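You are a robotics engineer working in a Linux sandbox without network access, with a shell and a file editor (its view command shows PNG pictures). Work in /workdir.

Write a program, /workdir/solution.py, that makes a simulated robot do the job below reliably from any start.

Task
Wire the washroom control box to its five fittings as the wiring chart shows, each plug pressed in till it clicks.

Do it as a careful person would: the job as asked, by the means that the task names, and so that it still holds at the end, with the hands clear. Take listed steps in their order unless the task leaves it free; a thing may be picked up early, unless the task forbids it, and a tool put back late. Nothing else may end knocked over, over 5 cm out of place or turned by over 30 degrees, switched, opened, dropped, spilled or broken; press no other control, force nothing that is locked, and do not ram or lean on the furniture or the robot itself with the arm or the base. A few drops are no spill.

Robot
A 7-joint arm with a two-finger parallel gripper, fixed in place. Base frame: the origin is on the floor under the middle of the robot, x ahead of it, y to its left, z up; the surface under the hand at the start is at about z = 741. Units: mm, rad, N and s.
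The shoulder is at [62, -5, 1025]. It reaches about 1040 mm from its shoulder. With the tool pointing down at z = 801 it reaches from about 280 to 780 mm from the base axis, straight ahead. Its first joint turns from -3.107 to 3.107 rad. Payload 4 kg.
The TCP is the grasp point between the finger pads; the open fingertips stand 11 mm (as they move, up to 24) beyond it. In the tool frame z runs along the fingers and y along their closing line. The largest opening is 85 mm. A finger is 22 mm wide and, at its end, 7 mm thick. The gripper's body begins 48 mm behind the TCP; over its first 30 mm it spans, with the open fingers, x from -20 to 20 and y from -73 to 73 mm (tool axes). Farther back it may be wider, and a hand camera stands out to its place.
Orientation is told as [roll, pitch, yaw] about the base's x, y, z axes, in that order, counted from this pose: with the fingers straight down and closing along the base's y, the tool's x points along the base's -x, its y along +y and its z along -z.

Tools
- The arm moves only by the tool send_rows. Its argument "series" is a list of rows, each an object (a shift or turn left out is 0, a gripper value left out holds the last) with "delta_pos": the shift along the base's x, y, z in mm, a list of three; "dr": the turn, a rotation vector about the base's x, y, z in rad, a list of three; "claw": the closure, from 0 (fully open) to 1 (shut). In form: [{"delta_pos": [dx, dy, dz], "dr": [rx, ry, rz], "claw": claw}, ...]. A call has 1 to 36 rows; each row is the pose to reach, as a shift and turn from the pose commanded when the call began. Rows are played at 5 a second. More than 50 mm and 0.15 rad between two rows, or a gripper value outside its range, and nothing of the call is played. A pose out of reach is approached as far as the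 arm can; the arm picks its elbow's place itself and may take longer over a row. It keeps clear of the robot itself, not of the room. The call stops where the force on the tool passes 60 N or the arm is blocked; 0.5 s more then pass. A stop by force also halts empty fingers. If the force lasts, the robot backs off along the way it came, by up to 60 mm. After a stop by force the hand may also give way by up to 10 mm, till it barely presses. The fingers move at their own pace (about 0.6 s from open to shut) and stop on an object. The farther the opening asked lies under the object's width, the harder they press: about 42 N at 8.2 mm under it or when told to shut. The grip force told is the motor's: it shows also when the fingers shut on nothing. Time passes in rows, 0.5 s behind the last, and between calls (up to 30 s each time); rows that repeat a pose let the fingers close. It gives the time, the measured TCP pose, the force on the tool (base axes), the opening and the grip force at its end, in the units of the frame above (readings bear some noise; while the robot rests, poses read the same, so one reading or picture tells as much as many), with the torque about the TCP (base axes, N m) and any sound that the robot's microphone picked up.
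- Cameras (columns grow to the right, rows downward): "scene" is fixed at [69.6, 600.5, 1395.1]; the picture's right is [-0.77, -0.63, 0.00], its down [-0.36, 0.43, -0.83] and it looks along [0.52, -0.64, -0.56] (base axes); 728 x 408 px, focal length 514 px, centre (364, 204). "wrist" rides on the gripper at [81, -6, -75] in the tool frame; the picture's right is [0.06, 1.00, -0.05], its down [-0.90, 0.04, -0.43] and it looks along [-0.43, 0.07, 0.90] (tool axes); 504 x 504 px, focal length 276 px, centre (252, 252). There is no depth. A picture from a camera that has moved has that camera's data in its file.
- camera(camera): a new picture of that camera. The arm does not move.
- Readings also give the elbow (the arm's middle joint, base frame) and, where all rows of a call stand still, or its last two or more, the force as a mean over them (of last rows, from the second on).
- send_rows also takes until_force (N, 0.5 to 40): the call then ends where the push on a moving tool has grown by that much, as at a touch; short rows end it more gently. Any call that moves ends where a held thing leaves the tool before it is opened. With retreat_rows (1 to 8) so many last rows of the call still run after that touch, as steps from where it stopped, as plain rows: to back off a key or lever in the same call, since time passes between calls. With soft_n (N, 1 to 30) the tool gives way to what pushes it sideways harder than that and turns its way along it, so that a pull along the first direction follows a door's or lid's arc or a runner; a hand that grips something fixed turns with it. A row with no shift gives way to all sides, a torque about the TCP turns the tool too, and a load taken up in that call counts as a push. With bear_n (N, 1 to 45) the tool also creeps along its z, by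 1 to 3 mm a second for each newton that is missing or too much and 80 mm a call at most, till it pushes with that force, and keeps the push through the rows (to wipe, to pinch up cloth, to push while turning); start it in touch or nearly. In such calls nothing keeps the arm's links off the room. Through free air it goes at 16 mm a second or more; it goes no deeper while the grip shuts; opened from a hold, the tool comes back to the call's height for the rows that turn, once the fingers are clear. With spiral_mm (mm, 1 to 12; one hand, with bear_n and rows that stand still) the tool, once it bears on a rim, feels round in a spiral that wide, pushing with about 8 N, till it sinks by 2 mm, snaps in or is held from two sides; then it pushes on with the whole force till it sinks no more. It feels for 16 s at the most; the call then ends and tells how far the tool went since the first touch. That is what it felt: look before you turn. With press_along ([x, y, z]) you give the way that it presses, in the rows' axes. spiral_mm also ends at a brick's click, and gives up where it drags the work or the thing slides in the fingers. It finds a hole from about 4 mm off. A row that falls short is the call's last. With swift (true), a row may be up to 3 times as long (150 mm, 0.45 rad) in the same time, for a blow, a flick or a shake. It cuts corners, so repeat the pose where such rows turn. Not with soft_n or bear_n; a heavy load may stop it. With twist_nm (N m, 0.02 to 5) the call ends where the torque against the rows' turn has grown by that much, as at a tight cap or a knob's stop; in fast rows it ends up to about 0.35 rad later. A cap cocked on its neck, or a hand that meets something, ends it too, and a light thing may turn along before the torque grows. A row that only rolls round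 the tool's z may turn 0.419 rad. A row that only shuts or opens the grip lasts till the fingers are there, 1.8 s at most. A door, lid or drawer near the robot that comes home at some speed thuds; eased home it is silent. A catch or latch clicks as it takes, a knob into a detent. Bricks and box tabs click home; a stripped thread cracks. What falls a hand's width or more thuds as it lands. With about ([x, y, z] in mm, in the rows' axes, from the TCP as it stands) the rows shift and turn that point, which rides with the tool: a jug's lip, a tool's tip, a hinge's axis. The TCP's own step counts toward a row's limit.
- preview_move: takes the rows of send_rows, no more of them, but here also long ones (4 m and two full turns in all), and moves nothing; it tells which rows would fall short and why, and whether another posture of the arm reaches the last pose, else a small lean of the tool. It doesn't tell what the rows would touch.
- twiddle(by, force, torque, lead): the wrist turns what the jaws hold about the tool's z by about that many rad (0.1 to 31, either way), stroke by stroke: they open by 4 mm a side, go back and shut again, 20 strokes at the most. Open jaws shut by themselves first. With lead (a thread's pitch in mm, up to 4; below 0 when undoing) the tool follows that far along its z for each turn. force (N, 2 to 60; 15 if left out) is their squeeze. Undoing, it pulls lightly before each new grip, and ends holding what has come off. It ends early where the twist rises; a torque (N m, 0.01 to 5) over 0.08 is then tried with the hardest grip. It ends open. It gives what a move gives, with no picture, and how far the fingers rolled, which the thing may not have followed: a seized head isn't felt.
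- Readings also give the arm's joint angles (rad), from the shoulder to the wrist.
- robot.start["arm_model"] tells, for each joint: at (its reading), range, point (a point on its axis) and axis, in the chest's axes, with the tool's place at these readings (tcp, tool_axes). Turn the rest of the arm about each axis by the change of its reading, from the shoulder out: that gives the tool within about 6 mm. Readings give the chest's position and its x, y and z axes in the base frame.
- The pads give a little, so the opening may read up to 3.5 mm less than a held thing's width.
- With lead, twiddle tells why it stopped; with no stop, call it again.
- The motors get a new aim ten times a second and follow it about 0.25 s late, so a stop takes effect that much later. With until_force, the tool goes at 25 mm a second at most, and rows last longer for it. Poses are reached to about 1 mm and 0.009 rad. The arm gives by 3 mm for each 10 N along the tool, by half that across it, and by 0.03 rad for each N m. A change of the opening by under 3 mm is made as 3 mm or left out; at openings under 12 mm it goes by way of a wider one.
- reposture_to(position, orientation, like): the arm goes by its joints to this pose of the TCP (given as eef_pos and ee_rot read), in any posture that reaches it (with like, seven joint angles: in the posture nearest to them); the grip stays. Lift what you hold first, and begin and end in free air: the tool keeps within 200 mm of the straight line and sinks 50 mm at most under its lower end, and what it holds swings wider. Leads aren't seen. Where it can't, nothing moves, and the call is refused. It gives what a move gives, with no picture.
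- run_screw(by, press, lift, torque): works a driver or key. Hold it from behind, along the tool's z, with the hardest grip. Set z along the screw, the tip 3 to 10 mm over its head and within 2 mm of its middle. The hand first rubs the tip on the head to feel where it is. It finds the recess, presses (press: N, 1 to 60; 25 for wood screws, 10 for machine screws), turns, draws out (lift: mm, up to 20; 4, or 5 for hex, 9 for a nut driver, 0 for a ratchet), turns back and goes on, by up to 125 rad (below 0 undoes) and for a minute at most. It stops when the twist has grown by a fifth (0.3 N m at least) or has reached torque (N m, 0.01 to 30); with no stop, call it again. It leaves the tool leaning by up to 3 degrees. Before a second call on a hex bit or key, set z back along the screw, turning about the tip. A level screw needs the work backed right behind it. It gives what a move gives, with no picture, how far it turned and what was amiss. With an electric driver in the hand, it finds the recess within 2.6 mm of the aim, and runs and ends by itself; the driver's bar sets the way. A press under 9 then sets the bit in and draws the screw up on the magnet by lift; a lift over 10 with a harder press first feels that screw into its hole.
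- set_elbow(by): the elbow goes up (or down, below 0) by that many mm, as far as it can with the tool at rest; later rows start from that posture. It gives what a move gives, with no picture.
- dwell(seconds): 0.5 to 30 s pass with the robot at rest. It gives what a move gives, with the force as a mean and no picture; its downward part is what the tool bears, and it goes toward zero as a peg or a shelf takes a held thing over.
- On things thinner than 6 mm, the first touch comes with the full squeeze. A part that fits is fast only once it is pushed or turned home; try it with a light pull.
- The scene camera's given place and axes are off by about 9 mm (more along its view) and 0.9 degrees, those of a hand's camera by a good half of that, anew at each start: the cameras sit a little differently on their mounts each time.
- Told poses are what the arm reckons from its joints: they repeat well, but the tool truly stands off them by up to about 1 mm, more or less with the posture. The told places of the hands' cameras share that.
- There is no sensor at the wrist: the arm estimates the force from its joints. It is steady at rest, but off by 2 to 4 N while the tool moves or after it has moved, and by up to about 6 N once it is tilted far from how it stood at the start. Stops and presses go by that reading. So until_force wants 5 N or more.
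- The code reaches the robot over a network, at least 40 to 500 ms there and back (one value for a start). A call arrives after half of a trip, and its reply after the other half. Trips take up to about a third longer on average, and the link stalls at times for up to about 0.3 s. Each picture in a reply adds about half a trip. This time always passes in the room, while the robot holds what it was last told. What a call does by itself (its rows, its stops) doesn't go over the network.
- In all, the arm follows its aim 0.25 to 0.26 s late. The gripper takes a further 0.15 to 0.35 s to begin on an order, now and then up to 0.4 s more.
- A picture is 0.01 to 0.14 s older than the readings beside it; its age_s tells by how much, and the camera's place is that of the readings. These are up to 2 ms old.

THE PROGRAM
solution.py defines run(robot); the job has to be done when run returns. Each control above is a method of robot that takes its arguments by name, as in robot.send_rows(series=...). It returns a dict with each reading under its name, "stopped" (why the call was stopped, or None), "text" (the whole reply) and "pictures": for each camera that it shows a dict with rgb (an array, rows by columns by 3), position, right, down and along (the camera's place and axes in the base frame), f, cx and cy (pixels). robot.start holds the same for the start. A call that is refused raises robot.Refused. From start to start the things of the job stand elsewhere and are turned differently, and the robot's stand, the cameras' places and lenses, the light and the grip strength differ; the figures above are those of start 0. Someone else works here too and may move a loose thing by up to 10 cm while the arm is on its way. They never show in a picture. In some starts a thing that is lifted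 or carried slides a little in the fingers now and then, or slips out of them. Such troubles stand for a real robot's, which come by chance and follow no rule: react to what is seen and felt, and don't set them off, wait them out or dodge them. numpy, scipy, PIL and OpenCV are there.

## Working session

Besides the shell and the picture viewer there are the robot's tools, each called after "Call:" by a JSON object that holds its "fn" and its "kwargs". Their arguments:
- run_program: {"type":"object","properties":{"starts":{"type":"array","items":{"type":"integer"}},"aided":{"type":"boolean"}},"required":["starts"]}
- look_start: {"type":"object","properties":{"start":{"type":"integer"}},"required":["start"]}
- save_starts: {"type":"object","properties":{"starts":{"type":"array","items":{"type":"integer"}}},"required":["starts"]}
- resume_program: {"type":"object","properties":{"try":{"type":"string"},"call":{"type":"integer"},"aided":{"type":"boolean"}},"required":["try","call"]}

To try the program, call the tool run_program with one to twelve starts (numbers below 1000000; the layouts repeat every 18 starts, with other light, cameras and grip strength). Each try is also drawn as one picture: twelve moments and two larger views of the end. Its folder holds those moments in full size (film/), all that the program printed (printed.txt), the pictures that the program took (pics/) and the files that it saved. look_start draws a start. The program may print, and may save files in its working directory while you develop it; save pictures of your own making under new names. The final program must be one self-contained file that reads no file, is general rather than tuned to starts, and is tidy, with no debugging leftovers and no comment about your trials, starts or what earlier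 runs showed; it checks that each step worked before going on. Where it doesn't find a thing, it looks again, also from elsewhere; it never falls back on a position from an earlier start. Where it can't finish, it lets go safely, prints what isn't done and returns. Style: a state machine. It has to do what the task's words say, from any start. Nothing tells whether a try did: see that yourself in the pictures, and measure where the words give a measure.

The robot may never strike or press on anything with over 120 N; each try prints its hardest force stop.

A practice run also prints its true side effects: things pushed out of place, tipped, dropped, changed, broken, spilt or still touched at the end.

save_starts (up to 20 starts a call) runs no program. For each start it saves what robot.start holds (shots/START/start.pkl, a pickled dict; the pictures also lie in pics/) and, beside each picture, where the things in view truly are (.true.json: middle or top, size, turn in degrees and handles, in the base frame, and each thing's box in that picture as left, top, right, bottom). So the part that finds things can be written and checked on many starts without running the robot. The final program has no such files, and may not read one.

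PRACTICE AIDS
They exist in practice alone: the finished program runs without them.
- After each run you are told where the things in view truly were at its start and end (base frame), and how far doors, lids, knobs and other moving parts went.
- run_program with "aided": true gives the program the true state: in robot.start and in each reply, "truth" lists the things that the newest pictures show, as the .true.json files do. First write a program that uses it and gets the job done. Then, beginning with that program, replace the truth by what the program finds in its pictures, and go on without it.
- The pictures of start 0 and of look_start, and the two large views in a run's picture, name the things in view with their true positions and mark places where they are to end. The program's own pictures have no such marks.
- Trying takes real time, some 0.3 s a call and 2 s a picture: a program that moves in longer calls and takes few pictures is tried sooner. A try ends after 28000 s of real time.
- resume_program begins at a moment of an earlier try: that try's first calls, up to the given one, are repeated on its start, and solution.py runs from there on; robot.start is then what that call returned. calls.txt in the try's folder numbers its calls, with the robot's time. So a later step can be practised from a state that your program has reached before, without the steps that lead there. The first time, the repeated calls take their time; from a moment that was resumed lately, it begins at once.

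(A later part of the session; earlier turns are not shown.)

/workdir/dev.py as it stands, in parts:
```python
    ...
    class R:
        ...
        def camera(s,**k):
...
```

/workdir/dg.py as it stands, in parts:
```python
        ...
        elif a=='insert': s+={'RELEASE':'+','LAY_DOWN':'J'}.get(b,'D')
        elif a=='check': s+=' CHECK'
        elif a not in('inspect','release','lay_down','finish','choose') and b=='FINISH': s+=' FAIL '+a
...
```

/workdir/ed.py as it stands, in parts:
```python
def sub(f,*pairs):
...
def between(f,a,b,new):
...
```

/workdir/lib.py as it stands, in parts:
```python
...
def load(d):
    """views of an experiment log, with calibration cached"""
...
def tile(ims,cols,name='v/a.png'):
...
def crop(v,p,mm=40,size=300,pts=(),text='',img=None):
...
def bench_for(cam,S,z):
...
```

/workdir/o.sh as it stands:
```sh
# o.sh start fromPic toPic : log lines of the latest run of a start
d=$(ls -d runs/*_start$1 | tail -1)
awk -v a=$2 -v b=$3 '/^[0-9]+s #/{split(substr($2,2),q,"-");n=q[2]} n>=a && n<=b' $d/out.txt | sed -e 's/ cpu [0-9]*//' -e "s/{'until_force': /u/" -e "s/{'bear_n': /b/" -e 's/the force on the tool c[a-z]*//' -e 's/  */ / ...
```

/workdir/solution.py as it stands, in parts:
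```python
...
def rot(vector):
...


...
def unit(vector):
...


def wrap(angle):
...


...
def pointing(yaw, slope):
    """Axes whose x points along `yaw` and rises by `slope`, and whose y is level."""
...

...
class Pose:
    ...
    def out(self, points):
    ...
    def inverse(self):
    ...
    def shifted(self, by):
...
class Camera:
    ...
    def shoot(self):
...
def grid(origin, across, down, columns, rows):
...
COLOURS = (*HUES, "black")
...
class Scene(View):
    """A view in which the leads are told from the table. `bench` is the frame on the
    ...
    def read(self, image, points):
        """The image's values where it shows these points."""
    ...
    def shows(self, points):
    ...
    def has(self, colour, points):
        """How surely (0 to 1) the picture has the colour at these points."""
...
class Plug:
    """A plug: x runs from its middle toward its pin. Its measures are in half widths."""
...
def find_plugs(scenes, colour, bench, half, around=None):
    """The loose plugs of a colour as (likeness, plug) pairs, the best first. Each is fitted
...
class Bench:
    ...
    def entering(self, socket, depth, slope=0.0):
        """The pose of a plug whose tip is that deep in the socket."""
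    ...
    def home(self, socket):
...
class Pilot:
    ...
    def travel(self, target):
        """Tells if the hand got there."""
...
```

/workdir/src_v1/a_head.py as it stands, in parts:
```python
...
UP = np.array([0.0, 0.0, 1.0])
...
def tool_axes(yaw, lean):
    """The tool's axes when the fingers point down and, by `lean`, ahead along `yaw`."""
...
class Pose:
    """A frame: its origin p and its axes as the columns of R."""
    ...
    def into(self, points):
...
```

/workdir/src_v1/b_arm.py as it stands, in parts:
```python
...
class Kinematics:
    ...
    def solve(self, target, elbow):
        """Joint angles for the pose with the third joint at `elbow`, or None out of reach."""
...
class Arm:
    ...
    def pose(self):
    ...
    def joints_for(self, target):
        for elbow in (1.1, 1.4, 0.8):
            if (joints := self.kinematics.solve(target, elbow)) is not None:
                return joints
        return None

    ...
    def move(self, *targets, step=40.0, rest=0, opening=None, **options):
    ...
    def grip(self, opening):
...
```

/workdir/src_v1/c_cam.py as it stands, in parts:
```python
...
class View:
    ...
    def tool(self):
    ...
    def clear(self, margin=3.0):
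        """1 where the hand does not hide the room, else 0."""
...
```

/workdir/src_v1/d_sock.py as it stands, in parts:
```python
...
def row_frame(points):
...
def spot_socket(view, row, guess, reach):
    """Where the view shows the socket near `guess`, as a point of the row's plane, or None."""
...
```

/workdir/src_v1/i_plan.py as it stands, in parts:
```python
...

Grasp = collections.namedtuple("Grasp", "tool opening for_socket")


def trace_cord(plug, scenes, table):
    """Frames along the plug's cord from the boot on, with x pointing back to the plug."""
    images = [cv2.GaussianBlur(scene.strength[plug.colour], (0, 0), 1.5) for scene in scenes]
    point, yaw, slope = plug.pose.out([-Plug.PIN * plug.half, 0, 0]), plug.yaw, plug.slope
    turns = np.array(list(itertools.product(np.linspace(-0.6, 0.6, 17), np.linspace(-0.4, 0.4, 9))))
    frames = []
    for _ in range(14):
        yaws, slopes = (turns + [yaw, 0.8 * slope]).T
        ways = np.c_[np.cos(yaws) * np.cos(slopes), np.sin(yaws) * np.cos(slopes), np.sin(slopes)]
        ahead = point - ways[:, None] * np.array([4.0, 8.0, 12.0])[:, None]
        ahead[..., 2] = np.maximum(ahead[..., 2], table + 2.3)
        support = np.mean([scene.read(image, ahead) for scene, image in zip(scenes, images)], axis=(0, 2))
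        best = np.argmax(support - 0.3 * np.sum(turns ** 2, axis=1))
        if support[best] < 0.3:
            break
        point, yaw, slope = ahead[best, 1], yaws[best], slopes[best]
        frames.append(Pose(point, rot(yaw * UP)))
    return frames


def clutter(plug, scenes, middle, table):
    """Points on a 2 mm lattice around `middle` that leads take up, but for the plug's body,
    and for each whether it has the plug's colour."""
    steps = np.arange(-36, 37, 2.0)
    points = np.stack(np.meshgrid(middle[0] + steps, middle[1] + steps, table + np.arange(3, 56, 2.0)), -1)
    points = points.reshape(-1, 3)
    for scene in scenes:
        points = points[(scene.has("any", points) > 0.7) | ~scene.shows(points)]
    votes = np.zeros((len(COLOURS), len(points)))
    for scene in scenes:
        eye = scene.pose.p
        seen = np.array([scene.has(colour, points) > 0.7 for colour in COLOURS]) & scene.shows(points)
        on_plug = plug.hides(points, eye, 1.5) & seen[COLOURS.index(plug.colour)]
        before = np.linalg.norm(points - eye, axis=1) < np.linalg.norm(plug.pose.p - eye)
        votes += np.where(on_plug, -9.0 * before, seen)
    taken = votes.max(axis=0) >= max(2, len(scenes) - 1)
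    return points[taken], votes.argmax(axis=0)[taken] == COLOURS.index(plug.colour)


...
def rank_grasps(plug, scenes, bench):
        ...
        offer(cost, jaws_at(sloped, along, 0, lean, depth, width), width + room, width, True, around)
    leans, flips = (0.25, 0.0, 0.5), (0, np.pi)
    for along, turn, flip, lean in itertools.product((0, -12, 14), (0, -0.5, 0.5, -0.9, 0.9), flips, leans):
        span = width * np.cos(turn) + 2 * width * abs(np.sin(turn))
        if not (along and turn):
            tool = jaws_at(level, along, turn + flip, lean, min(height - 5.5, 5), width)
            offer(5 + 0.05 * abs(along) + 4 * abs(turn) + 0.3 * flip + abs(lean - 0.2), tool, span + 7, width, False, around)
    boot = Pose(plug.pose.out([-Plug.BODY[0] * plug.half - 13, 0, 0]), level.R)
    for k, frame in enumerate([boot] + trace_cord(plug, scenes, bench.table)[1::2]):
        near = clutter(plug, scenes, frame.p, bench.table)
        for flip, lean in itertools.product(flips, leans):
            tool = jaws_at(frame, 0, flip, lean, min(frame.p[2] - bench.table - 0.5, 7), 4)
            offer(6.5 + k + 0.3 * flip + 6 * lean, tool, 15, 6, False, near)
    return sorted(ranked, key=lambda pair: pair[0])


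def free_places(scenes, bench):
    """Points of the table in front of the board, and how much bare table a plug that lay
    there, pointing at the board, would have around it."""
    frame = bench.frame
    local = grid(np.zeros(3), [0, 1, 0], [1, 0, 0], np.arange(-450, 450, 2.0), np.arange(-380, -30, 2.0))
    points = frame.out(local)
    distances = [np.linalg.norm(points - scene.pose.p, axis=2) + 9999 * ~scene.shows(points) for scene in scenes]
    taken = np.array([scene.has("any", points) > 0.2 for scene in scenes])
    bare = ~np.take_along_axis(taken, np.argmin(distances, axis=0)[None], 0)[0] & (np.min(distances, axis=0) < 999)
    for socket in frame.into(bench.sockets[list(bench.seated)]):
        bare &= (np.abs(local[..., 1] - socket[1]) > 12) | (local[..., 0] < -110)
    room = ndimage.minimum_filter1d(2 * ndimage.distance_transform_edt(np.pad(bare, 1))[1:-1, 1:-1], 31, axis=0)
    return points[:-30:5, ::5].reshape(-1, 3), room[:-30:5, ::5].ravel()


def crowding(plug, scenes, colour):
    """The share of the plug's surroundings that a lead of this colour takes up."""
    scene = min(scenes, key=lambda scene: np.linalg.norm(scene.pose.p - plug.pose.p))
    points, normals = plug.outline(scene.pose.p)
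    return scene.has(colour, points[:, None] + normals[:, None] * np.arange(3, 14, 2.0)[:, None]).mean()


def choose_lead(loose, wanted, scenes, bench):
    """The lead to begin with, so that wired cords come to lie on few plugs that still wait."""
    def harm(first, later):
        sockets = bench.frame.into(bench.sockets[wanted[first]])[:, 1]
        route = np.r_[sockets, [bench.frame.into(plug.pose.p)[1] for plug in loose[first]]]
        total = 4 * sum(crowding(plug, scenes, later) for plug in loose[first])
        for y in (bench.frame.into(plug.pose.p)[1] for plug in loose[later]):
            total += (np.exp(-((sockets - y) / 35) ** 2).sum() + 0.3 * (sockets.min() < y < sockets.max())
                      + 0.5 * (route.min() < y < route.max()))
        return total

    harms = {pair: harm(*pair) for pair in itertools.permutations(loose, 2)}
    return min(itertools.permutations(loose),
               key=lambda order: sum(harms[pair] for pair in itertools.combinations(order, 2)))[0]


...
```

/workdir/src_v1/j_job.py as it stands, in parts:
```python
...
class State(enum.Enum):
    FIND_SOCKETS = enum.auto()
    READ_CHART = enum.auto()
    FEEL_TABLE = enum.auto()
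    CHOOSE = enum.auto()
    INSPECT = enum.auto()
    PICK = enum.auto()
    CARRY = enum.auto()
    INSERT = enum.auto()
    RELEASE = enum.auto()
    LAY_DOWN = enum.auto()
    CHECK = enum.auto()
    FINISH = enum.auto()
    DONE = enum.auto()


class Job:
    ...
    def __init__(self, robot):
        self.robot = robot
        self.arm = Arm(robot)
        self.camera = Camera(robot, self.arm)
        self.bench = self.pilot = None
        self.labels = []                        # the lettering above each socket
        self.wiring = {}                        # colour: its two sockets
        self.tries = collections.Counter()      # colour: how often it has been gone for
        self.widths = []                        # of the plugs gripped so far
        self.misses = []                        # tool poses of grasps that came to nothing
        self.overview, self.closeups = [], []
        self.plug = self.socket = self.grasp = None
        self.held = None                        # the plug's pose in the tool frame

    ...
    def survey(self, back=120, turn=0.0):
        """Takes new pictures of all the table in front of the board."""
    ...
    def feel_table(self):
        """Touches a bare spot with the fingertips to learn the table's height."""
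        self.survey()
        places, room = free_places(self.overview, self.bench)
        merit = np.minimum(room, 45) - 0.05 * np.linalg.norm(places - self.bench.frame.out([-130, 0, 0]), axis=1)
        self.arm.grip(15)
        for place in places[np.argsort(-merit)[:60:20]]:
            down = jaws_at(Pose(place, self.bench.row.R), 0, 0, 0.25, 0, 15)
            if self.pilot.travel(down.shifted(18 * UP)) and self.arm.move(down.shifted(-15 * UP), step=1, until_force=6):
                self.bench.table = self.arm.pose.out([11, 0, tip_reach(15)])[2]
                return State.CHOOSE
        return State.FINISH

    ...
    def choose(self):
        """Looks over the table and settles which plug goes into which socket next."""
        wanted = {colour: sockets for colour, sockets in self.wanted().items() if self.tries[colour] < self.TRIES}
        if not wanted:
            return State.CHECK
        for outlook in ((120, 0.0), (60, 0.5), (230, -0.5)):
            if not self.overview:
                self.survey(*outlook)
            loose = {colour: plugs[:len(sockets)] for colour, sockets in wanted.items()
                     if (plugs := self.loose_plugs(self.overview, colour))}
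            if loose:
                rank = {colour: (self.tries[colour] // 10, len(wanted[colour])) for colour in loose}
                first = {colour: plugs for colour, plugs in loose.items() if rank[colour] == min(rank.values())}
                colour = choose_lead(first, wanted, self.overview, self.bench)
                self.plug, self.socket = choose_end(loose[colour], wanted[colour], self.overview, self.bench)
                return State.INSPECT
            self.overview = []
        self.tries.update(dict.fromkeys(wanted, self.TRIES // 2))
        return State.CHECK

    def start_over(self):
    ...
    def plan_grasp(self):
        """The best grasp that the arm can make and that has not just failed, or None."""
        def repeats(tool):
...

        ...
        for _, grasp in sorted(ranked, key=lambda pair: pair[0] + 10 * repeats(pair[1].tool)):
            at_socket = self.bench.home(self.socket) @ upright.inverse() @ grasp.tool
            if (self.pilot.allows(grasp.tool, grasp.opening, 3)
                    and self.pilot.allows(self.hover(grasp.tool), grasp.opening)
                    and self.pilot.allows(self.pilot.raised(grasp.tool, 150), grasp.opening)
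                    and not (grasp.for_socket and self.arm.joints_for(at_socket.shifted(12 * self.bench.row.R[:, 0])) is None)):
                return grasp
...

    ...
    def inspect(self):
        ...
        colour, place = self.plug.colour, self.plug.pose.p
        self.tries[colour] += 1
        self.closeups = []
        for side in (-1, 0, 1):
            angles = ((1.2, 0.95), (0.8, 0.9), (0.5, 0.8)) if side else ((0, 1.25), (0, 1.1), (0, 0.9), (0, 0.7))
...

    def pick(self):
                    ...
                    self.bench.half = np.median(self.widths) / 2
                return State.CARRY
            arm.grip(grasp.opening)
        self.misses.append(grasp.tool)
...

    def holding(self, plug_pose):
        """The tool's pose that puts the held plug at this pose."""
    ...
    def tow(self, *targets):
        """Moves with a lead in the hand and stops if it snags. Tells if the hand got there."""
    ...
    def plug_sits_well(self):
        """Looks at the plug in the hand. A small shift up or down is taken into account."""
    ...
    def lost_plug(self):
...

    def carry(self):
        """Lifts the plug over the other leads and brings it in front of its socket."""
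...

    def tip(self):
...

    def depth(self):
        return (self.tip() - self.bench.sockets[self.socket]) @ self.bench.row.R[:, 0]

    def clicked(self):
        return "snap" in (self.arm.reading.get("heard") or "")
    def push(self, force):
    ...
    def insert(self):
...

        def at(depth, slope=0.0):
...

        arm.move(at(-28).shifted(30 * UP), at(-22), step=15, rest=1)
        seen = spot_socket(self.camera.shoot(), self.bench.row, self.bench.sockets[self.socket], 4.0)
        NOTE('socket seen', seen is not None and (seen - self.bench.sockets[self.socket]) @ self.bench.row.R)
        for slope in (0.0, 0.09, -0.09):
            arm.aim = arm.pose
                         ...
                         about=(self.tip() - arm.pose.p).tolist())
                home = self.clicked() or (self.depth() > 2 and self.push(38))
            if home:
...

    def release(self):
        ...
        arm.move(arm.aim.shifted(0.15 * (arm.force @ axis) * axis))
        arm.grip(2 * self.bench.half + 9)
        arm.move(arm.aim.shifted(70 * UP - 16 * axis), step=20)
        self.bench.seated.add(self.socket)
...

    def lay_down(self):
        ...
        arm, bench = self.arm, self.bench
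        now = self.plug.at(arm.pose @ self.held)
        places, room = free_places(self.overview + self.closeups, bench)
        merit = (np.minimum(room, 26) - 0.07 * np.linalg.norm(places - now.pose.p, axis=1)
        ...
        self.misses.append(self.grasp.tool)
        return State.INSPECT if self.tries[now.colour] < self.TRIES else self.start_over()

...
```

View /workdir/v/a.png

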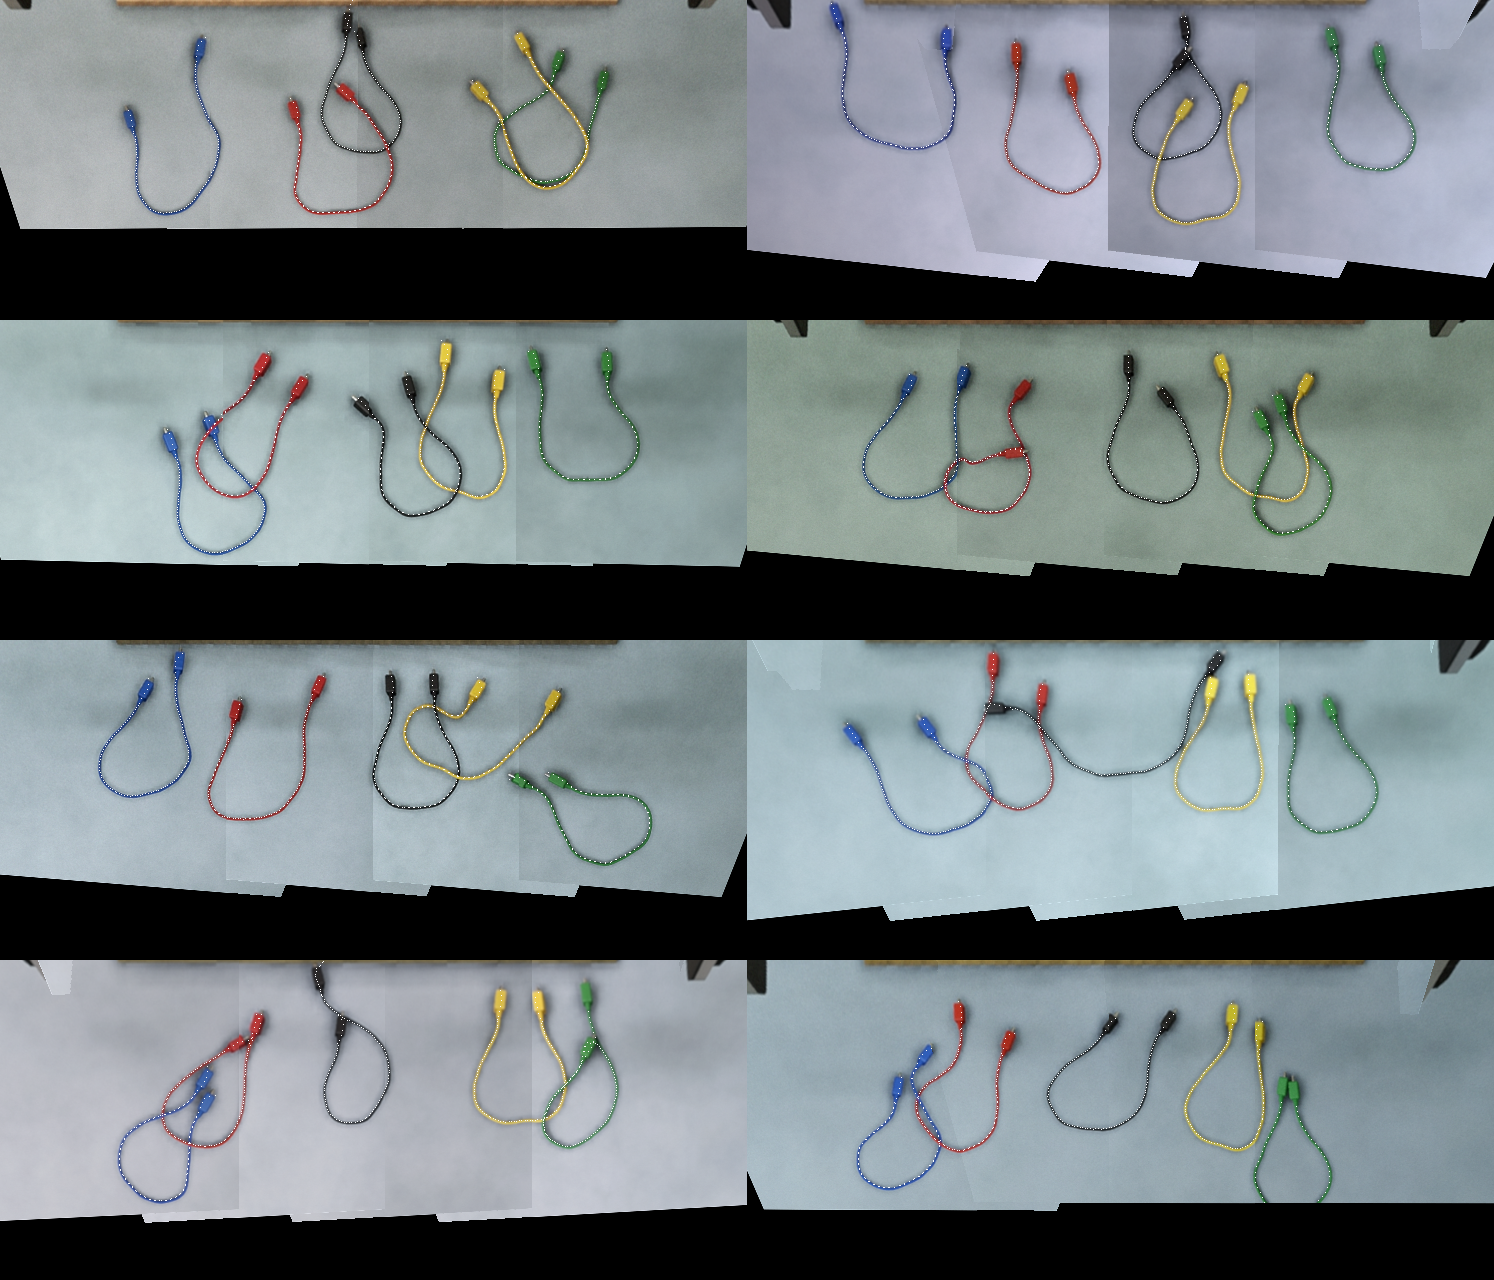

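```bash
cd /workdir && cat > t18.py <<'E'
from lib import *
ims=[]
for d in sorted(glob.glob('runs/013*')):
    cam,V,S,z=load(d);b=bench_for(cam,S,z)
    I=[i for i,v in enumerate(V) if v.tag=='insert'];i=I[1]
    print(d,(cam.mount@cam.error).p)
    for v in (V[i-1],V[i]):
        s=S[np.argmin(np.linalg.norm(S-V[i].tool.p,axis=1))]
        im=v.rgb[...,::-1].copy();m=v.clear(1.5);im[cv2.morphologyEx(m,cv2.MORPH_GRADIENT,np.ones((2,2),np.uint8))>0]=(255,255,0)
        ims.append(crop(v,s-15*UP,60,280,[(s,(0,0,255))],d[-7:]+f' {spot_socket(v,b.row,s,4.0) is not None}',im))
tile(ims[:12],4)
E
python3 t18.py; sh o.sh 10 28 46 120 | grep -v '>'
```

```text
runs/013_start1 [ 72.57   1.63 -68.03]
runs/013_start10 [ 81.09   2.36 -74.25]
runs/013_start13 [ 85.89  -0.48 -83.1 ]
runs/013_start14 [ 90.17   6.15 -81.79]
runs/013_start2 [ 85.49   0.87 -75.15]
runs/013_start3 [ 79.44  -2.6  -80.92]
runs/013_start7 [ 88.22  -4.6  -80.56]
runs/013_start9 [ 79.67  -6.83 -77.24]
 : in hand -0.9 [ 0.2 -1.4 -0.8] 0.89
 : socket seen [ 0. -0.6 -2. ]
 . u7} t 214.2 F [ 1.9 -3.3 0.8] open 14.9  row 8: [-0.5 1. -0.6]
 . b28} t 231.5 F [-9.5 -0.6 5.9] open 14.9  [ 1.3 1. -0.7]
 . u7} t 237.6 F [-0.5 -1.5 2.7] open 14.9  row 7: [-1.4 1. -0.4]
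 . b28} t 254.9 F [-8.1 -2.4 3.6] open 14.9  [2. 1. 0.1]
 . u7} t 261.4 F [-0.1 -2.5 0.4] open 14.9  row 9: [-0.3 0.9 -1. ]
 . b28} t 278.7 F [-9. 0. 3.3] open 14.9  [ 1.2 0.8 -0.9]
 : in hand -0.5 [ 0. -1.6 -0.5] 0.9
 : socket seen [ 0. -1. -2.]
 . u7} t 331.0 F [ 1.1 -0.9 -1.2] open 14.9  row 7: [-0.2 0.8 -0.6]
 . b28} t 348.3 F [-6.8 1.9 1.9] open 14.9  [ 1.3 0.7 -0.5]
 . u7} t 354.1 F [-1.4 -1.7 2.2] open 14.9  row 7: [-1.4 0.6 -0.4]
 . b28} t 371.5 F [-6. 2.6 1.7] open 14.9  [ 1.2 0.7 -0.2]
 . u7} t 377.5 F [-0.8 0. 1.8] open 14.9  row 7: [-1.8 0.4 -0.7]
 . b28} t 394.8 F [-7.5 5.9 -1.3] open 14.9  [ 1.1 0.6 -1.1]
 : in hand -1.0 [-0.6 -1.5 -0.9] 0.88
 : socket seen [ 0. -0.9 -2.1]
 . u7} t 446.2 F [-0.2 -2.3 1.2] open 14.9  row 7: [-2.1 0.9 -0.3]
 . b28} t 452.1 F [-1.6 -1.3 0.7] open 14.9 snap row 3: it sank and bears again, [5.4 1.1 0.1]
 . u15} t 453.9 F [-1.5 -1.3 0.9] open 14.9  row 5: [5.4 1. 0. ]
```

View /workdir/v/a.png

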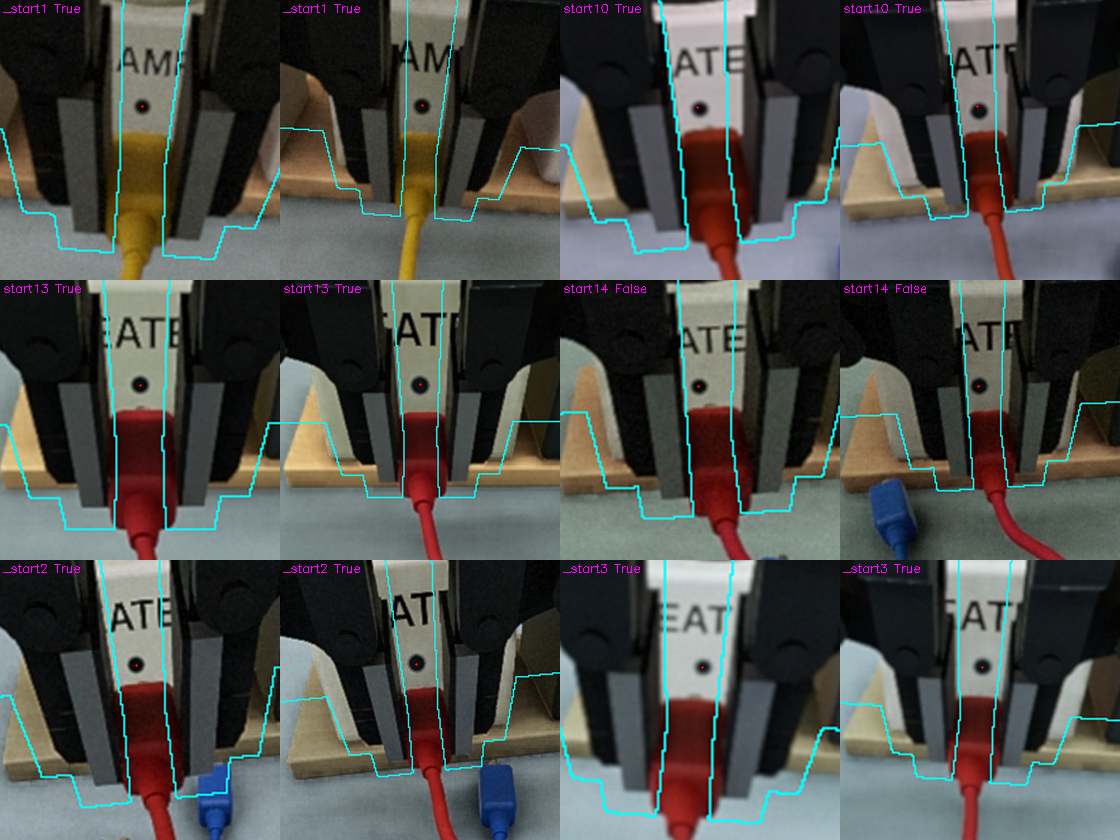

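```bash
cd /workdir && for s in 1 2 3 7 9 10 13 14; do echo -n "$s: "; awk '/choose>INSPECT/{split($6,a,"->");k=a[2]} /until_force.: 15/{n=split($0,b,"[");gsub(/ +/," ",b[n]);printf "%s[%s ",k,b[n]}' runs/013_start$s/out.txt; echo; done; cat > t19.py <<'E'
from lib import *
for d in sorted(glob.glob('runs/013*')):
    S=pickle.load(open(d+'/cal.pkl','rb'))[0];r=row_frame(S);print(d[-7:],r.into(S)[:,0].round(1),r.into(S)[:,2].round(1))
E
python3 t19.py; sh o.sh 10 17 28 150
```

```text
1: 7[ 8.8 -0.1 -1.2] 8[ 9.9 -0.2 -1.1] 1[ 7.7 -0.2 -0.6] 3[ 8.8 -0.1 -0.7] 0[ 9.8 -0.3 -0.7] 4[ 8.8 -0.2 -0.7] 
2: 0[10.1 0.4 -0.6] 5[10.4 0. -1.1] 1[10.7 -0.1 1.1] 7[10.4 0.1 -1. ] 6[10.9 0.1 -1.4] 
3: 3[10.5 0.1 -0.3] 0[12.4 0.3 -1.3] 5[10.4 0.2 -0.2] 7[10.7 0.1 -0.3] 2[11.6 0.3 -1.6] 6[11.1 0.3 -0.7] 9[12. -0.3 -1.6] 
7: 5[10.3 -0.1 -0.6] 1[ 8.2 -0. -0.6] 4[10.9 -0.2 -1.4] 9[11.1 -0.4 -1.5] 3[11.5 -0.1 -1.6] 
9: 1[ 8.6 0.1 -1. ] 5[ 9.5 -0.1 -0.7] 8[ 9. -0.2 -0. ] 2[ 8.7 -0.1 -1.1] 9[ 9.2 -0.3 -0.7] 0[10.7 -0.3 -0.9] 
10: 3[7.8 1.4 0.3] 0[5.4 1. 0. ] 8[11. 1.4 -1.3] 4[6.5 1.5 0.7] 6[7.4 1.6 0.9] 9[6.9 2.3 1.1] 
13: 3[11.6 0.8 -0.9] 0[10.9 0.8 -0.9] 7[12.2 0.6 -1.5] 8[11.3 0.5 -0.8] 4[11.3 0.6 -1. ] 6[11.5 0.4 -1.5] 9[11.7 0.4 -2.1] 
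14: 3[10.3 0.6 -0.7] 1[9.8 0.5 1.5] 4[ 9.7 0.5 -0.4] 2[10.4 0.6 -1.7] 7[ 9.8 0.5 -0.3] 8[11.2 0.7 -1.1] 6[ 9.3 0.6 -0.4] 9[10.3 1.2 -0.1] 
_start1 [-0.1  0.2 -0.  -0.  -0.   0.1  0.  -0.  -0.1  0. ] [-0.2 -0.2 -0.1 -0.  -0.   0.   0.1  0.1  0.2  0.2]
start10 [ 0.2 -0.2 -0.1 -0.  -0.   0.1  0.1  0.1 -0.  -0.1] [ 0.7  0.6  0.  -0.1 -0.1 -0.2 -0.2 -0.3 -0.1 -0.3]
start13 [-0.1  0.   0.   0.  -0.   0.1  0.  -0.  -0.  -0. ] [-0.  -0.  -0.1 -0.1 -0.   0.   0.   0.1  0.1  0.1]
start14 [ 0. -0. -0. -0. -0.  0. -0. -0. -0.  0.] [ 0.  0. -0. -0. -0.  0.  0.  0.  0. -0.]
_start2 [-0.   0.2 -0.1 -0.1 -0.1  0.  -0.  -0.  -0.1  0.1] [ 0.1 -0.   0.   0.  -0.   0.   0.   0.   0.  -0.2]
_start3 [-0.1  0.2 -0.  -0.1 -0.1  0.   0.   0.   0.1 -0.1] [-0.3 -0.4 -0.1 -0.   0.   0.1  0.1  0.1  0.2  0.4]
_start7 [-0.1  0.2  0.  -0.  -0.1  0.   0.   0.  -0.  -0. ] [ 0.2  0.1  0.   0.   0.   0.  -0.  -0.1 -0.1 -0.2]
_start9 [ 0.4 -0.4 -0.1 -0.  -0.1  0.   0.   0.1  0.   0. ] [-0.1  0.4  0.1  0.  -0.  -0.  -0.1 -0.1 -0.1 -0.1]
83s #14-18 feel_table>CHOOSE 734.6 47.1
83s #18-18 choose>INSPECT red->3 [-125.9 75.1 5.7] yaw 10 slope 1.4 roll 2
104s #18-21 inspect>PICK [-126.6 75.4 8.5] yaw 8 slope 0.0 roll -14 | true-est [-1.2 2.8 0.6] yaw 10.0 slope 0 GRASP True open 27 at [-1. 0.6 -2.4] le
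118s #21-22 pick>CARRY open 14.9 | true-est [0.1 2.5 0.6] yaw 10.0 slope 0
 : in hand -1.1 [ 0.2 -1.4 -1.1] 0.88
123s #22-23 carry>INSERT | true-est [-1.3 0.9 1.3] yaw -5.0 slope 2
 : socket seen [-0. -0.4 -0. ]
 . u7} t 129.6 F [ 0.6 -0.6 1.7] open 14.9  row 8: [1.1 1. 0.4]
 . b28} t 143.2 F [ 1.5 -0.1 0.5] open 15.1 snap row 3: it sank and bears again, [7.9 1.5 0.4]
143s #23-24 insert>RELEASE 
 . u15} t 145.2 F [ 0.3 -0.1 0.4] open 15.1  row 6: [7.8 1.4 0.3]
149s #24-24 release>CHOOSE 
163s #24-28 choose>INSPECT red->0 [-80.1 156.5 4.4] yaw 6 slope 2.0 roll 4
```

```bash
cd /workdir && cat > t16.py <<'E'
from lib import *
cam,V,S,z=load('runs/013_start9');b=bench_for(cam,S,z);arm=cam.arm
print(arm.kinematics.low,arm.kinematics.high)
for H in (530,420,340,220):
    print('H',H)
    for x in (640,560,480,420,370):
        row=[]
        for y in (560,400,200,100,0,-100,-200,-400):
            p=np.array([x,y,z+H]);r=''
            for t in (0,.2,.4,.6,.8,1.0):
                r+='.' if arm.joints_for(Pose(p,tool_axes(0,.25+t))) is None else str(int(t*5+.5))
            row.append(r)
        print(x,*row)
E
python3 t16.py
```

```text
[-2.93 -2.08 -2.93  0.15 -2.93 -1.92 -2.93] [2.93 2.08 2.93 2.41 2.93 1.92 2.93]
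H 530
640 .....5 ...34. .123.. .123.. .123.. .12345 .12345 ...345
560 ....4. ..23.. .1.... 01.... 01.... .12... .12345 ..2345
480 ....4. .12... 0..... 0..... 0..... 0..... 012345 ..2345
420 ...... .1.... 0..... ...... ...... ...... 012..5 ..2345
370 ...3.. .1.... ...... ...... ...... ...... 0..... ..2345
H 420
640 ....4. .1234. 0123.5 0123.5 012345 012345 012345 .12345
560 ...34. .123.. 01...5 01...5 01...5 012345 012345 .12345
480 ..23.. 012... 0....5 0....5 ...... 0..... 012345 012345
420 ..23.. 01.... ...... ...... ...... ...... 012345 012345
370 .123.. 01.... ...... ...... ...... ...... ...345 012345
H 340
640 ...345 .12345 012345 012345 012345 012345 012345 .12345
560 ..234. 0123.. 012.45 01..4. 012.4. 01234. 012345 012345
480 .1234. 012... 0...4. 0..... 0..... 0..... 01234. 012345
420 0123.. 01.... ....4. ...... ...... ...... 01234. 012345
370 0123.. 01.... ...... ...... ...... ...... ..234. 012345
H 220
640 ..2345 012345 012345 012345 012345 012345 012345 012345
560 .12345 012345 012345 0123.. 0123.. 0123.. 012345 012345
480 01234. 012345 0123.. 012... 012... 012... 0123.. 012345
420 01234. 0123.. 0..... 0..... 0..... 01.... 012... 012345
370 01234. 0123.. ...... ...... ...... ...... 012... 012345
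```

```bash
cd /workdir && cat > t16.py <<'E'
from lib import *
cam,V,S,z=load('runs/013_start9');b=bench_for(cam,S,z);arm=cam.arm
for H in (530,420,340,220):
    print('H',H)
    for x in (660,560,480,420,370):
        row=[]
        for y in (560,400,200,50,-100,-300):
            p=np.array([x,y,z+H]);r=''
            for t in (0,.2,.4,.6,.8,1.0):
                r+=next((c for c,e in zip('abcdef',(1.1,1.4,.8,1.7,2.0,.5)) if arm.kinematics.solve(Pose(p,tool_axes(0,.25+t)),e) is not None),'.')
            row.append(r)
        print(x,*row)
for x in (560,480,400): print([arm.kinematics.solve(Pose([x,50,z+340],tool_axes(0,.45)),e) for e in (1.1,1.4,1.7,2.)])
E
python3 t16.py
```

```text
H 530
660 .....b ...abd ..abdd .aaade .aaaaa ..aaaa
560 ....bd ..abdd .ade.. cae... faafff .aaaaa
480 ....bd .abdee ade... ae.... ae...f .aaaaa
420 ....dd .adeee be.... e..... d..... .aaaaa
370 ...bde .bdee. e..... ...... ...... faaaaa
H 420
660 ....bb ..aabd aaabba aaaaaa aaaaaa .aaaaa
560 ...abd faabdd aadeea abe..c aaacca aaaaaa
480 ..abdd aabdde bde..a d..... ae..ff aaaaaa
420 ..abdd abddee d..... ...... ....f. aaaaaa
370 .abbdd abdeee e..... ...... ...... aaaaaa
H 340
660 ...abb .aaabb aaaaba aaaaaa aaaaaa aaaaaa
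560 ..abbd aaabdd aabdaa aadea. aaaaa. aaaaaa
480 .aabbd aabddd adeeaf be.... aeff.. aaaaaa
420 aaabdd abdddd de..a. ...... e..f.. aaaaaa
370 aabbdd abddee e..... ...... ...f.. aaaaaa
H 220
660 ..aabb aaaaba aaaaaa aaaaaa aaaaaa aaaaaa
560 .aaabb aaabba aaaaaa aaaa.. aaaa.. aaaaaa
480 aaabbd aaabba aaba.. aab... aaa... aaaaaa
420 aaabbd aabbdd add... de.... aa.... aaaaac
370 aaabbd aabbdd dee... ...... ef.... aaaaac
[array([ 1.02,  0.22,  1.1 ,  1.68,  2.87, -0.91,  0.14]), array([ 1.17,  0.33,  1.4 ,  1.69,  2.67, -0.98,  0.33]), array([ 1.2 ,  0.55,  1.7 ,  1.69,  2.35, -1.16,  0.59]), array([ 1.09,  0.86,  2.  ,  1.68,  2.02, -1.51,  0.83])]
[None, None, None, array([ 1.66,  0.4 ,  2.  ,  1.89,  2.56, -1.04,  0.49])]
[None, None, None, None]
```

```bash
cd /workdir && python3 - <<'E'
from ed import *
f='src/i_plan.py'
between(f,'def trace_cord','def clutter','''def trace_cord(plug, scenes, table, length):
    """Frames every 8 mm along the plug's cord from the boot on, with x pointing back to the plug."""
    images = [cv2.GaussianBlur(0.7 * np.minimum(scene.strength[plug.colour], 1.2)
                               + 0.3 * np.minimum(scene.strength["any"], 1), (0, 0), 1.0) for scene in scenes]
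    point, yaw, slope = plug.pose.out([-Plug.PIN * plug.half, 0, 0]), plug.yaw, plug.slope
    turns = np.array(list(itertools.product(np.linspace(-0.7, 0.7, 19), np.linspace(-0.4, 0.4, 9))))
    frames = []
    for _ in range(length // 8):
        yaws, slopes = (turns + [yaw, 0.8 * slope]).T
        ways = np.c_[np.cos(yaws) * np.cos(slopes), np.sin(yaws) * np.cos(slopes), np.sin(slopes)]
        ahead = point - ways[:, None] * np.array([4.0, 8.0, 12.0, 16.0])[:, None]
        ahead[..., 2] = np.maximum(ahead[..., 2], table + 2.3)
        seen = [scene.read(image, ahead) for scene, image in zip(scenes, images) if scene.shows(ahead).all()]
        support = np.mean(seen, axis=(0, 2)) if seen else np.zeros(len(turns))
        best = np.argmax(support - 0.3 * np.sum(turns ** 2, axis=1))
        if support[best] < 0.22:
            break
        point, yaw, slope = ahead[best, 1], yaws[best], slopes[best]
        frames.append(Pose(point, rot(yaw * UP)))
    return frames


''')
sub(f,('trace_cord(plug, scenes, bench.table)[1::2]','trace_cord(plug, scenes, bench.table, 112)[1::2]'))
between(f,'def free_places','def crowding','''def free_places(scenes, bench, way, lifted=None):
    """Points of the table in front of the board, and how much bare table a plug that lay
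    there along `way` would have around it, once the lead of the colour `lifted` is gone."""
    frame = bench.frame
    local = grid(np.zeros(3), [0, 1, 0], [1, 0, 0], np.arange(-450, 450, 2.0), np.arange(-380, -30, 2.0))
    points = frame.out(local)
    distances = np.array([np.linalg.norm(points - scene.pose.p, axis=2) + 9999 * ~scene.shows(points)
                          for scene in scenes])

    def covered(colour):
        layers = np.array([scene.has(colour, points) > 0.2 for scene in scenes])
        return np.take_along_axis(layers, distances.argmin(axis=0)[None], 0)[0]

    bare = ~covered("any")
    if lifted:
        bare |= ndimage.binary_dilation(covered(lifted), iterations=3)
    bare &= distances.min(axis=0) < 999
    for socket in frame.into(bench.sockets[list(bench.seated)]):
        bare &= (np.abs(local[..., 1] - socket[1]) > 12) | (local[..., 0] < -110)
    room = 2 * ndimage.distance_transform_edt(np.pad(bare, 1))[1:-1, 1:-1]
    room = np.min([ndimage.shift(room, step * (way @ frame.R)[:2], order=0) for step in range(-15, 16, 5)], axis=0)
    return points[:-30:5, ::5].reshape(-1, 3), room[:-30:5, ::5].ravel()


def rank_landings(scenes, bench, colour, sockets):
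    """Ways to lower a hanging lead, the best first."""
    ranked, ahead = [], bench.row.R[:, 0]
    for (first, second), slant in itertools.product(itertools.permutations(sockets), (0.35, 0.8)):
        own, other = bench.sockets[[first, second]]
        along = unit((own - other) * [1, 1, 0])
        way = np.cos(slant) * along - np.sin(slant) * ahead
        places, room = free_places(scenes, bench, way, colour)
        merit = (np.minimum(room, 40) - 0.06 * np.linalg.norm(places - (other - 130 * ahead), axis=1)
                 - 0.2 * np.maximum(70 - (own - places) @ along, 0)
                 - 0.3 * np.maximum(np.linalg.norm(own - places, axis=1) - 330, 0))
        ranked += [(merit[k], Landing(first, places[k], way)) for k in np.argsort(-merit)[:90:3]]
    return [landing for _, landing in sorted(ranked, key=lambda pair: -pair[0])]


''')
sub(f,('''Grasp = collections.namedtuple("Grasp", "tool opening for_socket")
''','''# `for_socket` tells if the plug can be plugged in as it is then held.
Grasp = collections.namedtuple("Grasp", "tool opening for_socket")
# The held plug's socket, the place for the other plug and the way the cord is drawn from there.
Landing = collections.namedtuple("Landing", "socket place way")
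'''))
between(f,'def choose_lead',None,'''def screened(plug, sockets, bench):
    """How much the cords that come out of these sockets are in the way to the plug."""
    x, y, _ = bench.frame.into(plug.pose.p)
    aside = bench.frame.into(bench.sockets[list(sockets)])[:, 1] - y
    return np.exp(-(aside / 35) ** 2).sum() * np.interp(x, (-220, -80), (0.5, 1.5))


def choose_lead(loose, wanted, scenes, bench):
    """The lead to begin with, so that each of those that wait keeps a plug free to be gripped."""
    harms = {(colour, other): np.array([(screened(plug, wanted[other], bench), 6 * crowding(plug, scenes, other))
                                        for plug in loose[colour]]).T
             for colour, other in itertools.permutations(loose, 2)}
    given = {colour: np.array([screened(plug, bench.seated, bench) for plug in plugs])
             for colour, plugs in loose.items()}

    def trouble(order):
        each = [given[colour] + sum(harms[colour, other][int(k > turn)] for k, other in enumerate(order) if k != turn)
                for turn, colour in enumerate(order)]
        return sum(plugs.min() + 0.2 * plugs.max() for plugs in each)

    return min(itertools.permutations(loose), key=trouble)[0]


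def choose_end(plugs, misses, scenes, bench):
    """The one of a lead's loose plugs that is easiest to grip."""
    def cost(plug):
        return (4 * crowding(plug, scenes, "any") + screened(plug, bench.seated, bench)
                + np.interp(bench.frame.into(plug.pose.p)[0], (-70, -30), (0, 0.5))
                + 0.2 * abs(wrap(plug.yaw - bench.yaw))
                + 0.5 * sum(np.linalg.norm(miss.p - plug.pose.p) < 45 for miss in misses))

    return min(plugs, key=cost)
''')
f='src/j_job.py'
sub(f,('''    CARRY = enum.auto()
''','''    UNPLUG = enum.auto()
    LIFT_CLEAR = enum.auto()
    PAY_OUT = enum.auto()
    CARRY = enum.auto()
'''),
('''        self.misses = []                        # tool''','''        self.length = None                      # of a lead
        self.since_click = 0                    # tries since a plug last went home
        self.misses = []                        # tool'''),
('''        places, room = free_places(self.overview, self.bench)
''','''        places, room = free_places(self.overview, self.bench, self.bench.row.R[:, 1])
'''),
('''            return State.CHECK
        for outlook''','''            return State.CHECK
        begun = {colour: sockets for colour, sockets in wanted.items() if len(sockets) == 1}
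        if begun and self.since_click >= 4:
            return State.UNPLUG
        wanted = begun or wanted
        for outlook'''),
('''                rank = {colour: (self.tries[colour] // 10, len(wanted[colour])) for colour in loose}
''','''                self.length = self.length or 8 * np.median([
                    len(trace_cord(plug, self.overview, self.bench.table, 640))
                    for plugs in loose.values() for plug in plugs])
                rank = {colour: self.tries[colour] // 4 for colour in loose}
'''),
('''                self.plug, self.socket = choose_end(loose[colour], wanted[colour], self.overview, self.bench)
''','''                self.plug = choose_end(loose[colour], self.misses, self.overview, self.bench)
                self.socket = wanted[colour][0]
'''),
('''            self.overview = []
        self.tries.update''','''            self.overview = []
        if begun:
            return State.UNPLUG
        self.tries.update'''),
('''            at_socket = self.bench.home(self.socket) @ upright.inverse() @ grasp.tool
''','''            pushing = [self.bench.entering(socket, 22) @ upright.inverse() @ grasp.tool
                       for socket in self.wanted()[self.plug.colour] if grasp.for_socket]
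'''),
('''not (grasp.for_socket and self.arm.joints_for(at_socket.shifted(12 * self.bench.row.R[:, 0])) is None)):''','''all(self.arm.joints_for(tool) is not None for tool in pushing)):'''),
('''        self.tries[colour] += 1
''','''        self.tries[colour] += 1
        self.since_click += 1
'''),
('''                return State.CARRY
''','''                return self.take_up()
'''),
('''        seen = spot_socket(self.camera.shoot(), self.bench.row, self.bench.sockets[self.socket], 4.0)
        NOTE('socket seen', seen is not None and (seen - self.bench.sockets[self.socket]) @ self.bench.row.R)
''',''),
('(self.depth() > 2 and self.push(38))','self.push(38)'),
('''        self.misses = []
        return self.start_over()''','''        self.misses, self.since_click = [], 0
        return self.start_over()'''),
('free_places(self.overview + self.closeups, bench)','free_places(self.overview + self.closeups, bench, bench.row.R[:, 0])'),
('return State.INSPECT if self.tries[now.colour] < self.TRIES else self.start_over()','return State.INSPECT if self.since_click % 4 else self.start_over()'),
)
between(f,'    def carry','    def tip','''    def take_up(self):
        if not self.tow(self.arm.aim.shifted(-30 * self.arm.aim.R[:, 2])):
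            return State.LAY_DOWN
        return State.LIFT_CLEAR if len(self.wanted()[self.plug.colour]) == 2 else State.CARRY

    def unplug(self):
        """A lead's second plug is out of reach: pulls the first one out again, to lay the lead anew."""
        arm, bench = self.arm, self.bench
        colour = next(colour for colour, sockets in self.wanted().items()
                      if len(sockets) == 1 and self.tries[colour] < self.TRIES)
        self.tries[colour] += 1
        self.socket, = bench.seated.intersection(self.wiring[colour])
        self.plug = Plug(colour, bench.home(self.socket), bench.half)
        self.grasp = Grasp(self.pressed_at[self.socket], 2 * bench.half + 12, True)
        self.survey()
        self.closeups = []
        arm.grip(self.grasp.opening)
        above = self.grasp.tool.shifted(bench.row.R @ [-16, 0, 70])
        if not self.pilot.travel(above) or arm.move(self.grasp.tool, step=4, until_force=8):
            return self.start_over()
        arm.grip(0)
        self.held = arm.pose.inverse() @ self.plug.pose
        if arm.move(arm.aim.shifted(bench.row.R @ [-40, 0, 0]), step=2):
            arm.move(self.grasp.tool, step=2)
            arm.grip(self.grasp.opening)
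            arm.move(above, step=20)
            self.since_click = 0
            return self.start_over()
        bench.seated.remove(self.socket)
        return self.take_up()

    def dangling(self, point):
        """The tool's pose from which the held lead hangs down from the point, or None out of reach."""
        for slope in np.arange(0, 1.1, 0.2):
            tool = self.holding(Pose(point, pointing(self.bench.yaw, slope)) @ Pose([45, 0, 0], np.eye(3)))
            tool = tool.shifted(11 * self.bench.row.R[:, 0])
            if self.arm.joints_for(tool.shifted(15 * UP)) is not None:
                return tool
        return None

    def lift_clear(self):
        """Lifts the whole lead off the table, so that it slides out from among the others."""
        frame = self.bench.frame
        x, y, _ = np.clip(frame.into(self.plug.pose.p), (-170, -330, 0), (-100, 330, 0))
        low = self.holding(Pose(frame.out([x, y, 130]), frame.R))
        tops = (self.dangling(frame.out([x - back, share * y, self.length + 50]))
                for share in (1, 0.8, 0.5) for back in (50, 0, 100))
        top = next(filter(None, tops), None)
        return State.PAY_OUT if top and self.tow(low, top) else State.LAY_DOWN

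    def pay_out(self):
        """Sets the hanging plug on bare table and draws the cord aside, so that the plug lies down."""
        colour = self.plug.colour
        for landing in rank_landings(self.overview, self.bench, colour, self.wiring[colour]):
            course = [self.dangling(landing.place + aside * landing.way + (self.length - drop) * UP)
                      for aside, drop in ((-23, -50), (-23, 38), (90, 75), (190, 155))]
            if all(course):
                self.socket = landing.socket
                NOTE('landing', self.socket, self.bench.frame.into(landing.place), np.degrees(np.arctan2(-landing.way[1], -landing.way[0])).round(), self.length)
                done = self.tow(course[0]) and not self.arm.move(*course[1:], step=12, until_force=9)
                return State.CARRY if done else State.LAY_DOWN
        return State.CARRY

    def carry(self):
        """Brings the plug over the other leads in front of its socket."""
        arm, row = self.arm, self.bench.row
        x, y, z = row.into((arm.aim @ self.held).p)
        clear = arm.aim.shifted(row.R @ [min(-100 - x, 0), 0, max(35 - z, 0)])
        before = self.holding(self.bench.entering(self.socket, -85, self.NOSE_UP)).shifted(35 * UP)
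        return State.INSERT if self.tow(clear, before) and self.plug_sits_well() else State.LAY_DOWN

''')
sub(f,('''        now = self.plug.at(arm.pose @ self.held)
''','''        if arm.opening < 1:
            return self.lost_plug()
        now = self.plug.at(arm.pose @ self.held)
'''),
('''        arm.grip(2 * self.bench.half + 9)
''','''        self.pressed_at[self.socket] = arm.pose
        arm.grip(2 * self.bench.half + 9)
'''),
('''        self.overview, self.closeups = [], []
''','''        self.pressed_at = {}                    # socket: the tool's pose when its plug went home
        self.overview, self.closeups = [], []
'''),
('''    def depth(self):
        return (self.tip() - self.bench.sockets[self.socket]) @ self.bench.row.R[:, 0]

''',''))
sub('src/b_arm.py',('(1.1, 1.4, 0.8)','(1.1, 1.4, 0.8, 1.7)'))
sub('dg.py',("        elif a=='check'","        elif a=='unplug': s+='U' if b=='LIFT_CLEAR' else 'u'\n        elif a=='lift_clear': s+='H' if b=='PAY_OUT' else 'h'\n        elif a=='pay_out': s+='' if b=='CARRY' else 'o'\n        elif a=='check'"))
E
cat > t17.py <<'E'
from lib import *
import time
for d in sorted(glob.glob('runs/013*'))+['runs/012_start5']:
    cam,V,S,z=load(d);b=bench_for(cam,S,z)
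    sc=[Scene(v,b.frame) for v in V if v.tag=='feel_table']
    loose={c:[p for _,p in find_plugs(sc,c,b.frame,b.half)[:2]] for c in COLOURS}
    t=time.time();L=[8*len(trace_cord(p,sc,z,640)) for c in loose for p in loose[c]];t=time.time()-t
    W=dict(red=[3,0],green=[4,2],black=[5,1],blue=[6,9],yellow=[7,8])
    c=choose_lead(loose,W,sc,b);t2=time.time();l=rank_landings(sc,b,c,W[c])[0]
    print(d,L,round(t,1),c,l.socket,b.frame.into(l.place),l.way,round(time.time()-t2,1))
E
python3 t17.py; cat src/*.py dev.py > solution.py
```

```text
runs/013_start1 [456, 456, 456, 456, 456, 640, 464, 640, 488, 640] 0.2 yellow 8 [-130. -100.    0.] [-0.43 -0.9   0.  ] 0.2
runs/013_start10 [464, 640, 464, 464, 464, 640, 472, 424, 640, 640] 0.3 black 1 [-130.  -40.    0.] [-0.66  0.75  0.  ] 0.2
runs/013_start13 [472, 472, 480, 640, 640, 464, 456, 640, 464, 464] 0.2 black 1 [-130.  -30.    0.] [-0.7   0.72 -0.  ] 0.2
runs/013_start14 [640, 344, 472, 472, 464, 464, 480, 640, 456, 472] 0.2 black 1 [-130.  -40.    0.] [-0.37  0.93  0.  ] 0.2
runs/013_start2 [464, 640, 464, 424, 640, 448, 480, 480, 456, 464] 0.2 black 1 [-100.   -0.    0.] [-0.69  0.73 -0.  ] 0.2
runs/013_start3 [464, 640, 512, 640, 456, 456, 640, 472, 472, 464] 0.3 red 0 [-130.   30.    0.] [-0.41  0.91 -0.  ] 0.3
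runs/013_start7 [640, 464, 640, 472, 640, 640, 640, 528, 640, 640] 0.3 yellow 7 [-130. -190.    0.] [-0.26  0.97  0.  ] 0.2
runs/013_start9 [480, 464, 472, 456, 144, 144, 464, 640, 456, 464] 0.2 black 1 [-130.  -40.    0.] [-0.31  0.95  0.  ] 0.2
runs/012_start5 [640, 472, 464, 464, 464, 472, 640, 640, 456, 464] 0.2 yellow 8 [-130. -110.    0.] [-0.28 -0.96  0.  ] 0.2
```

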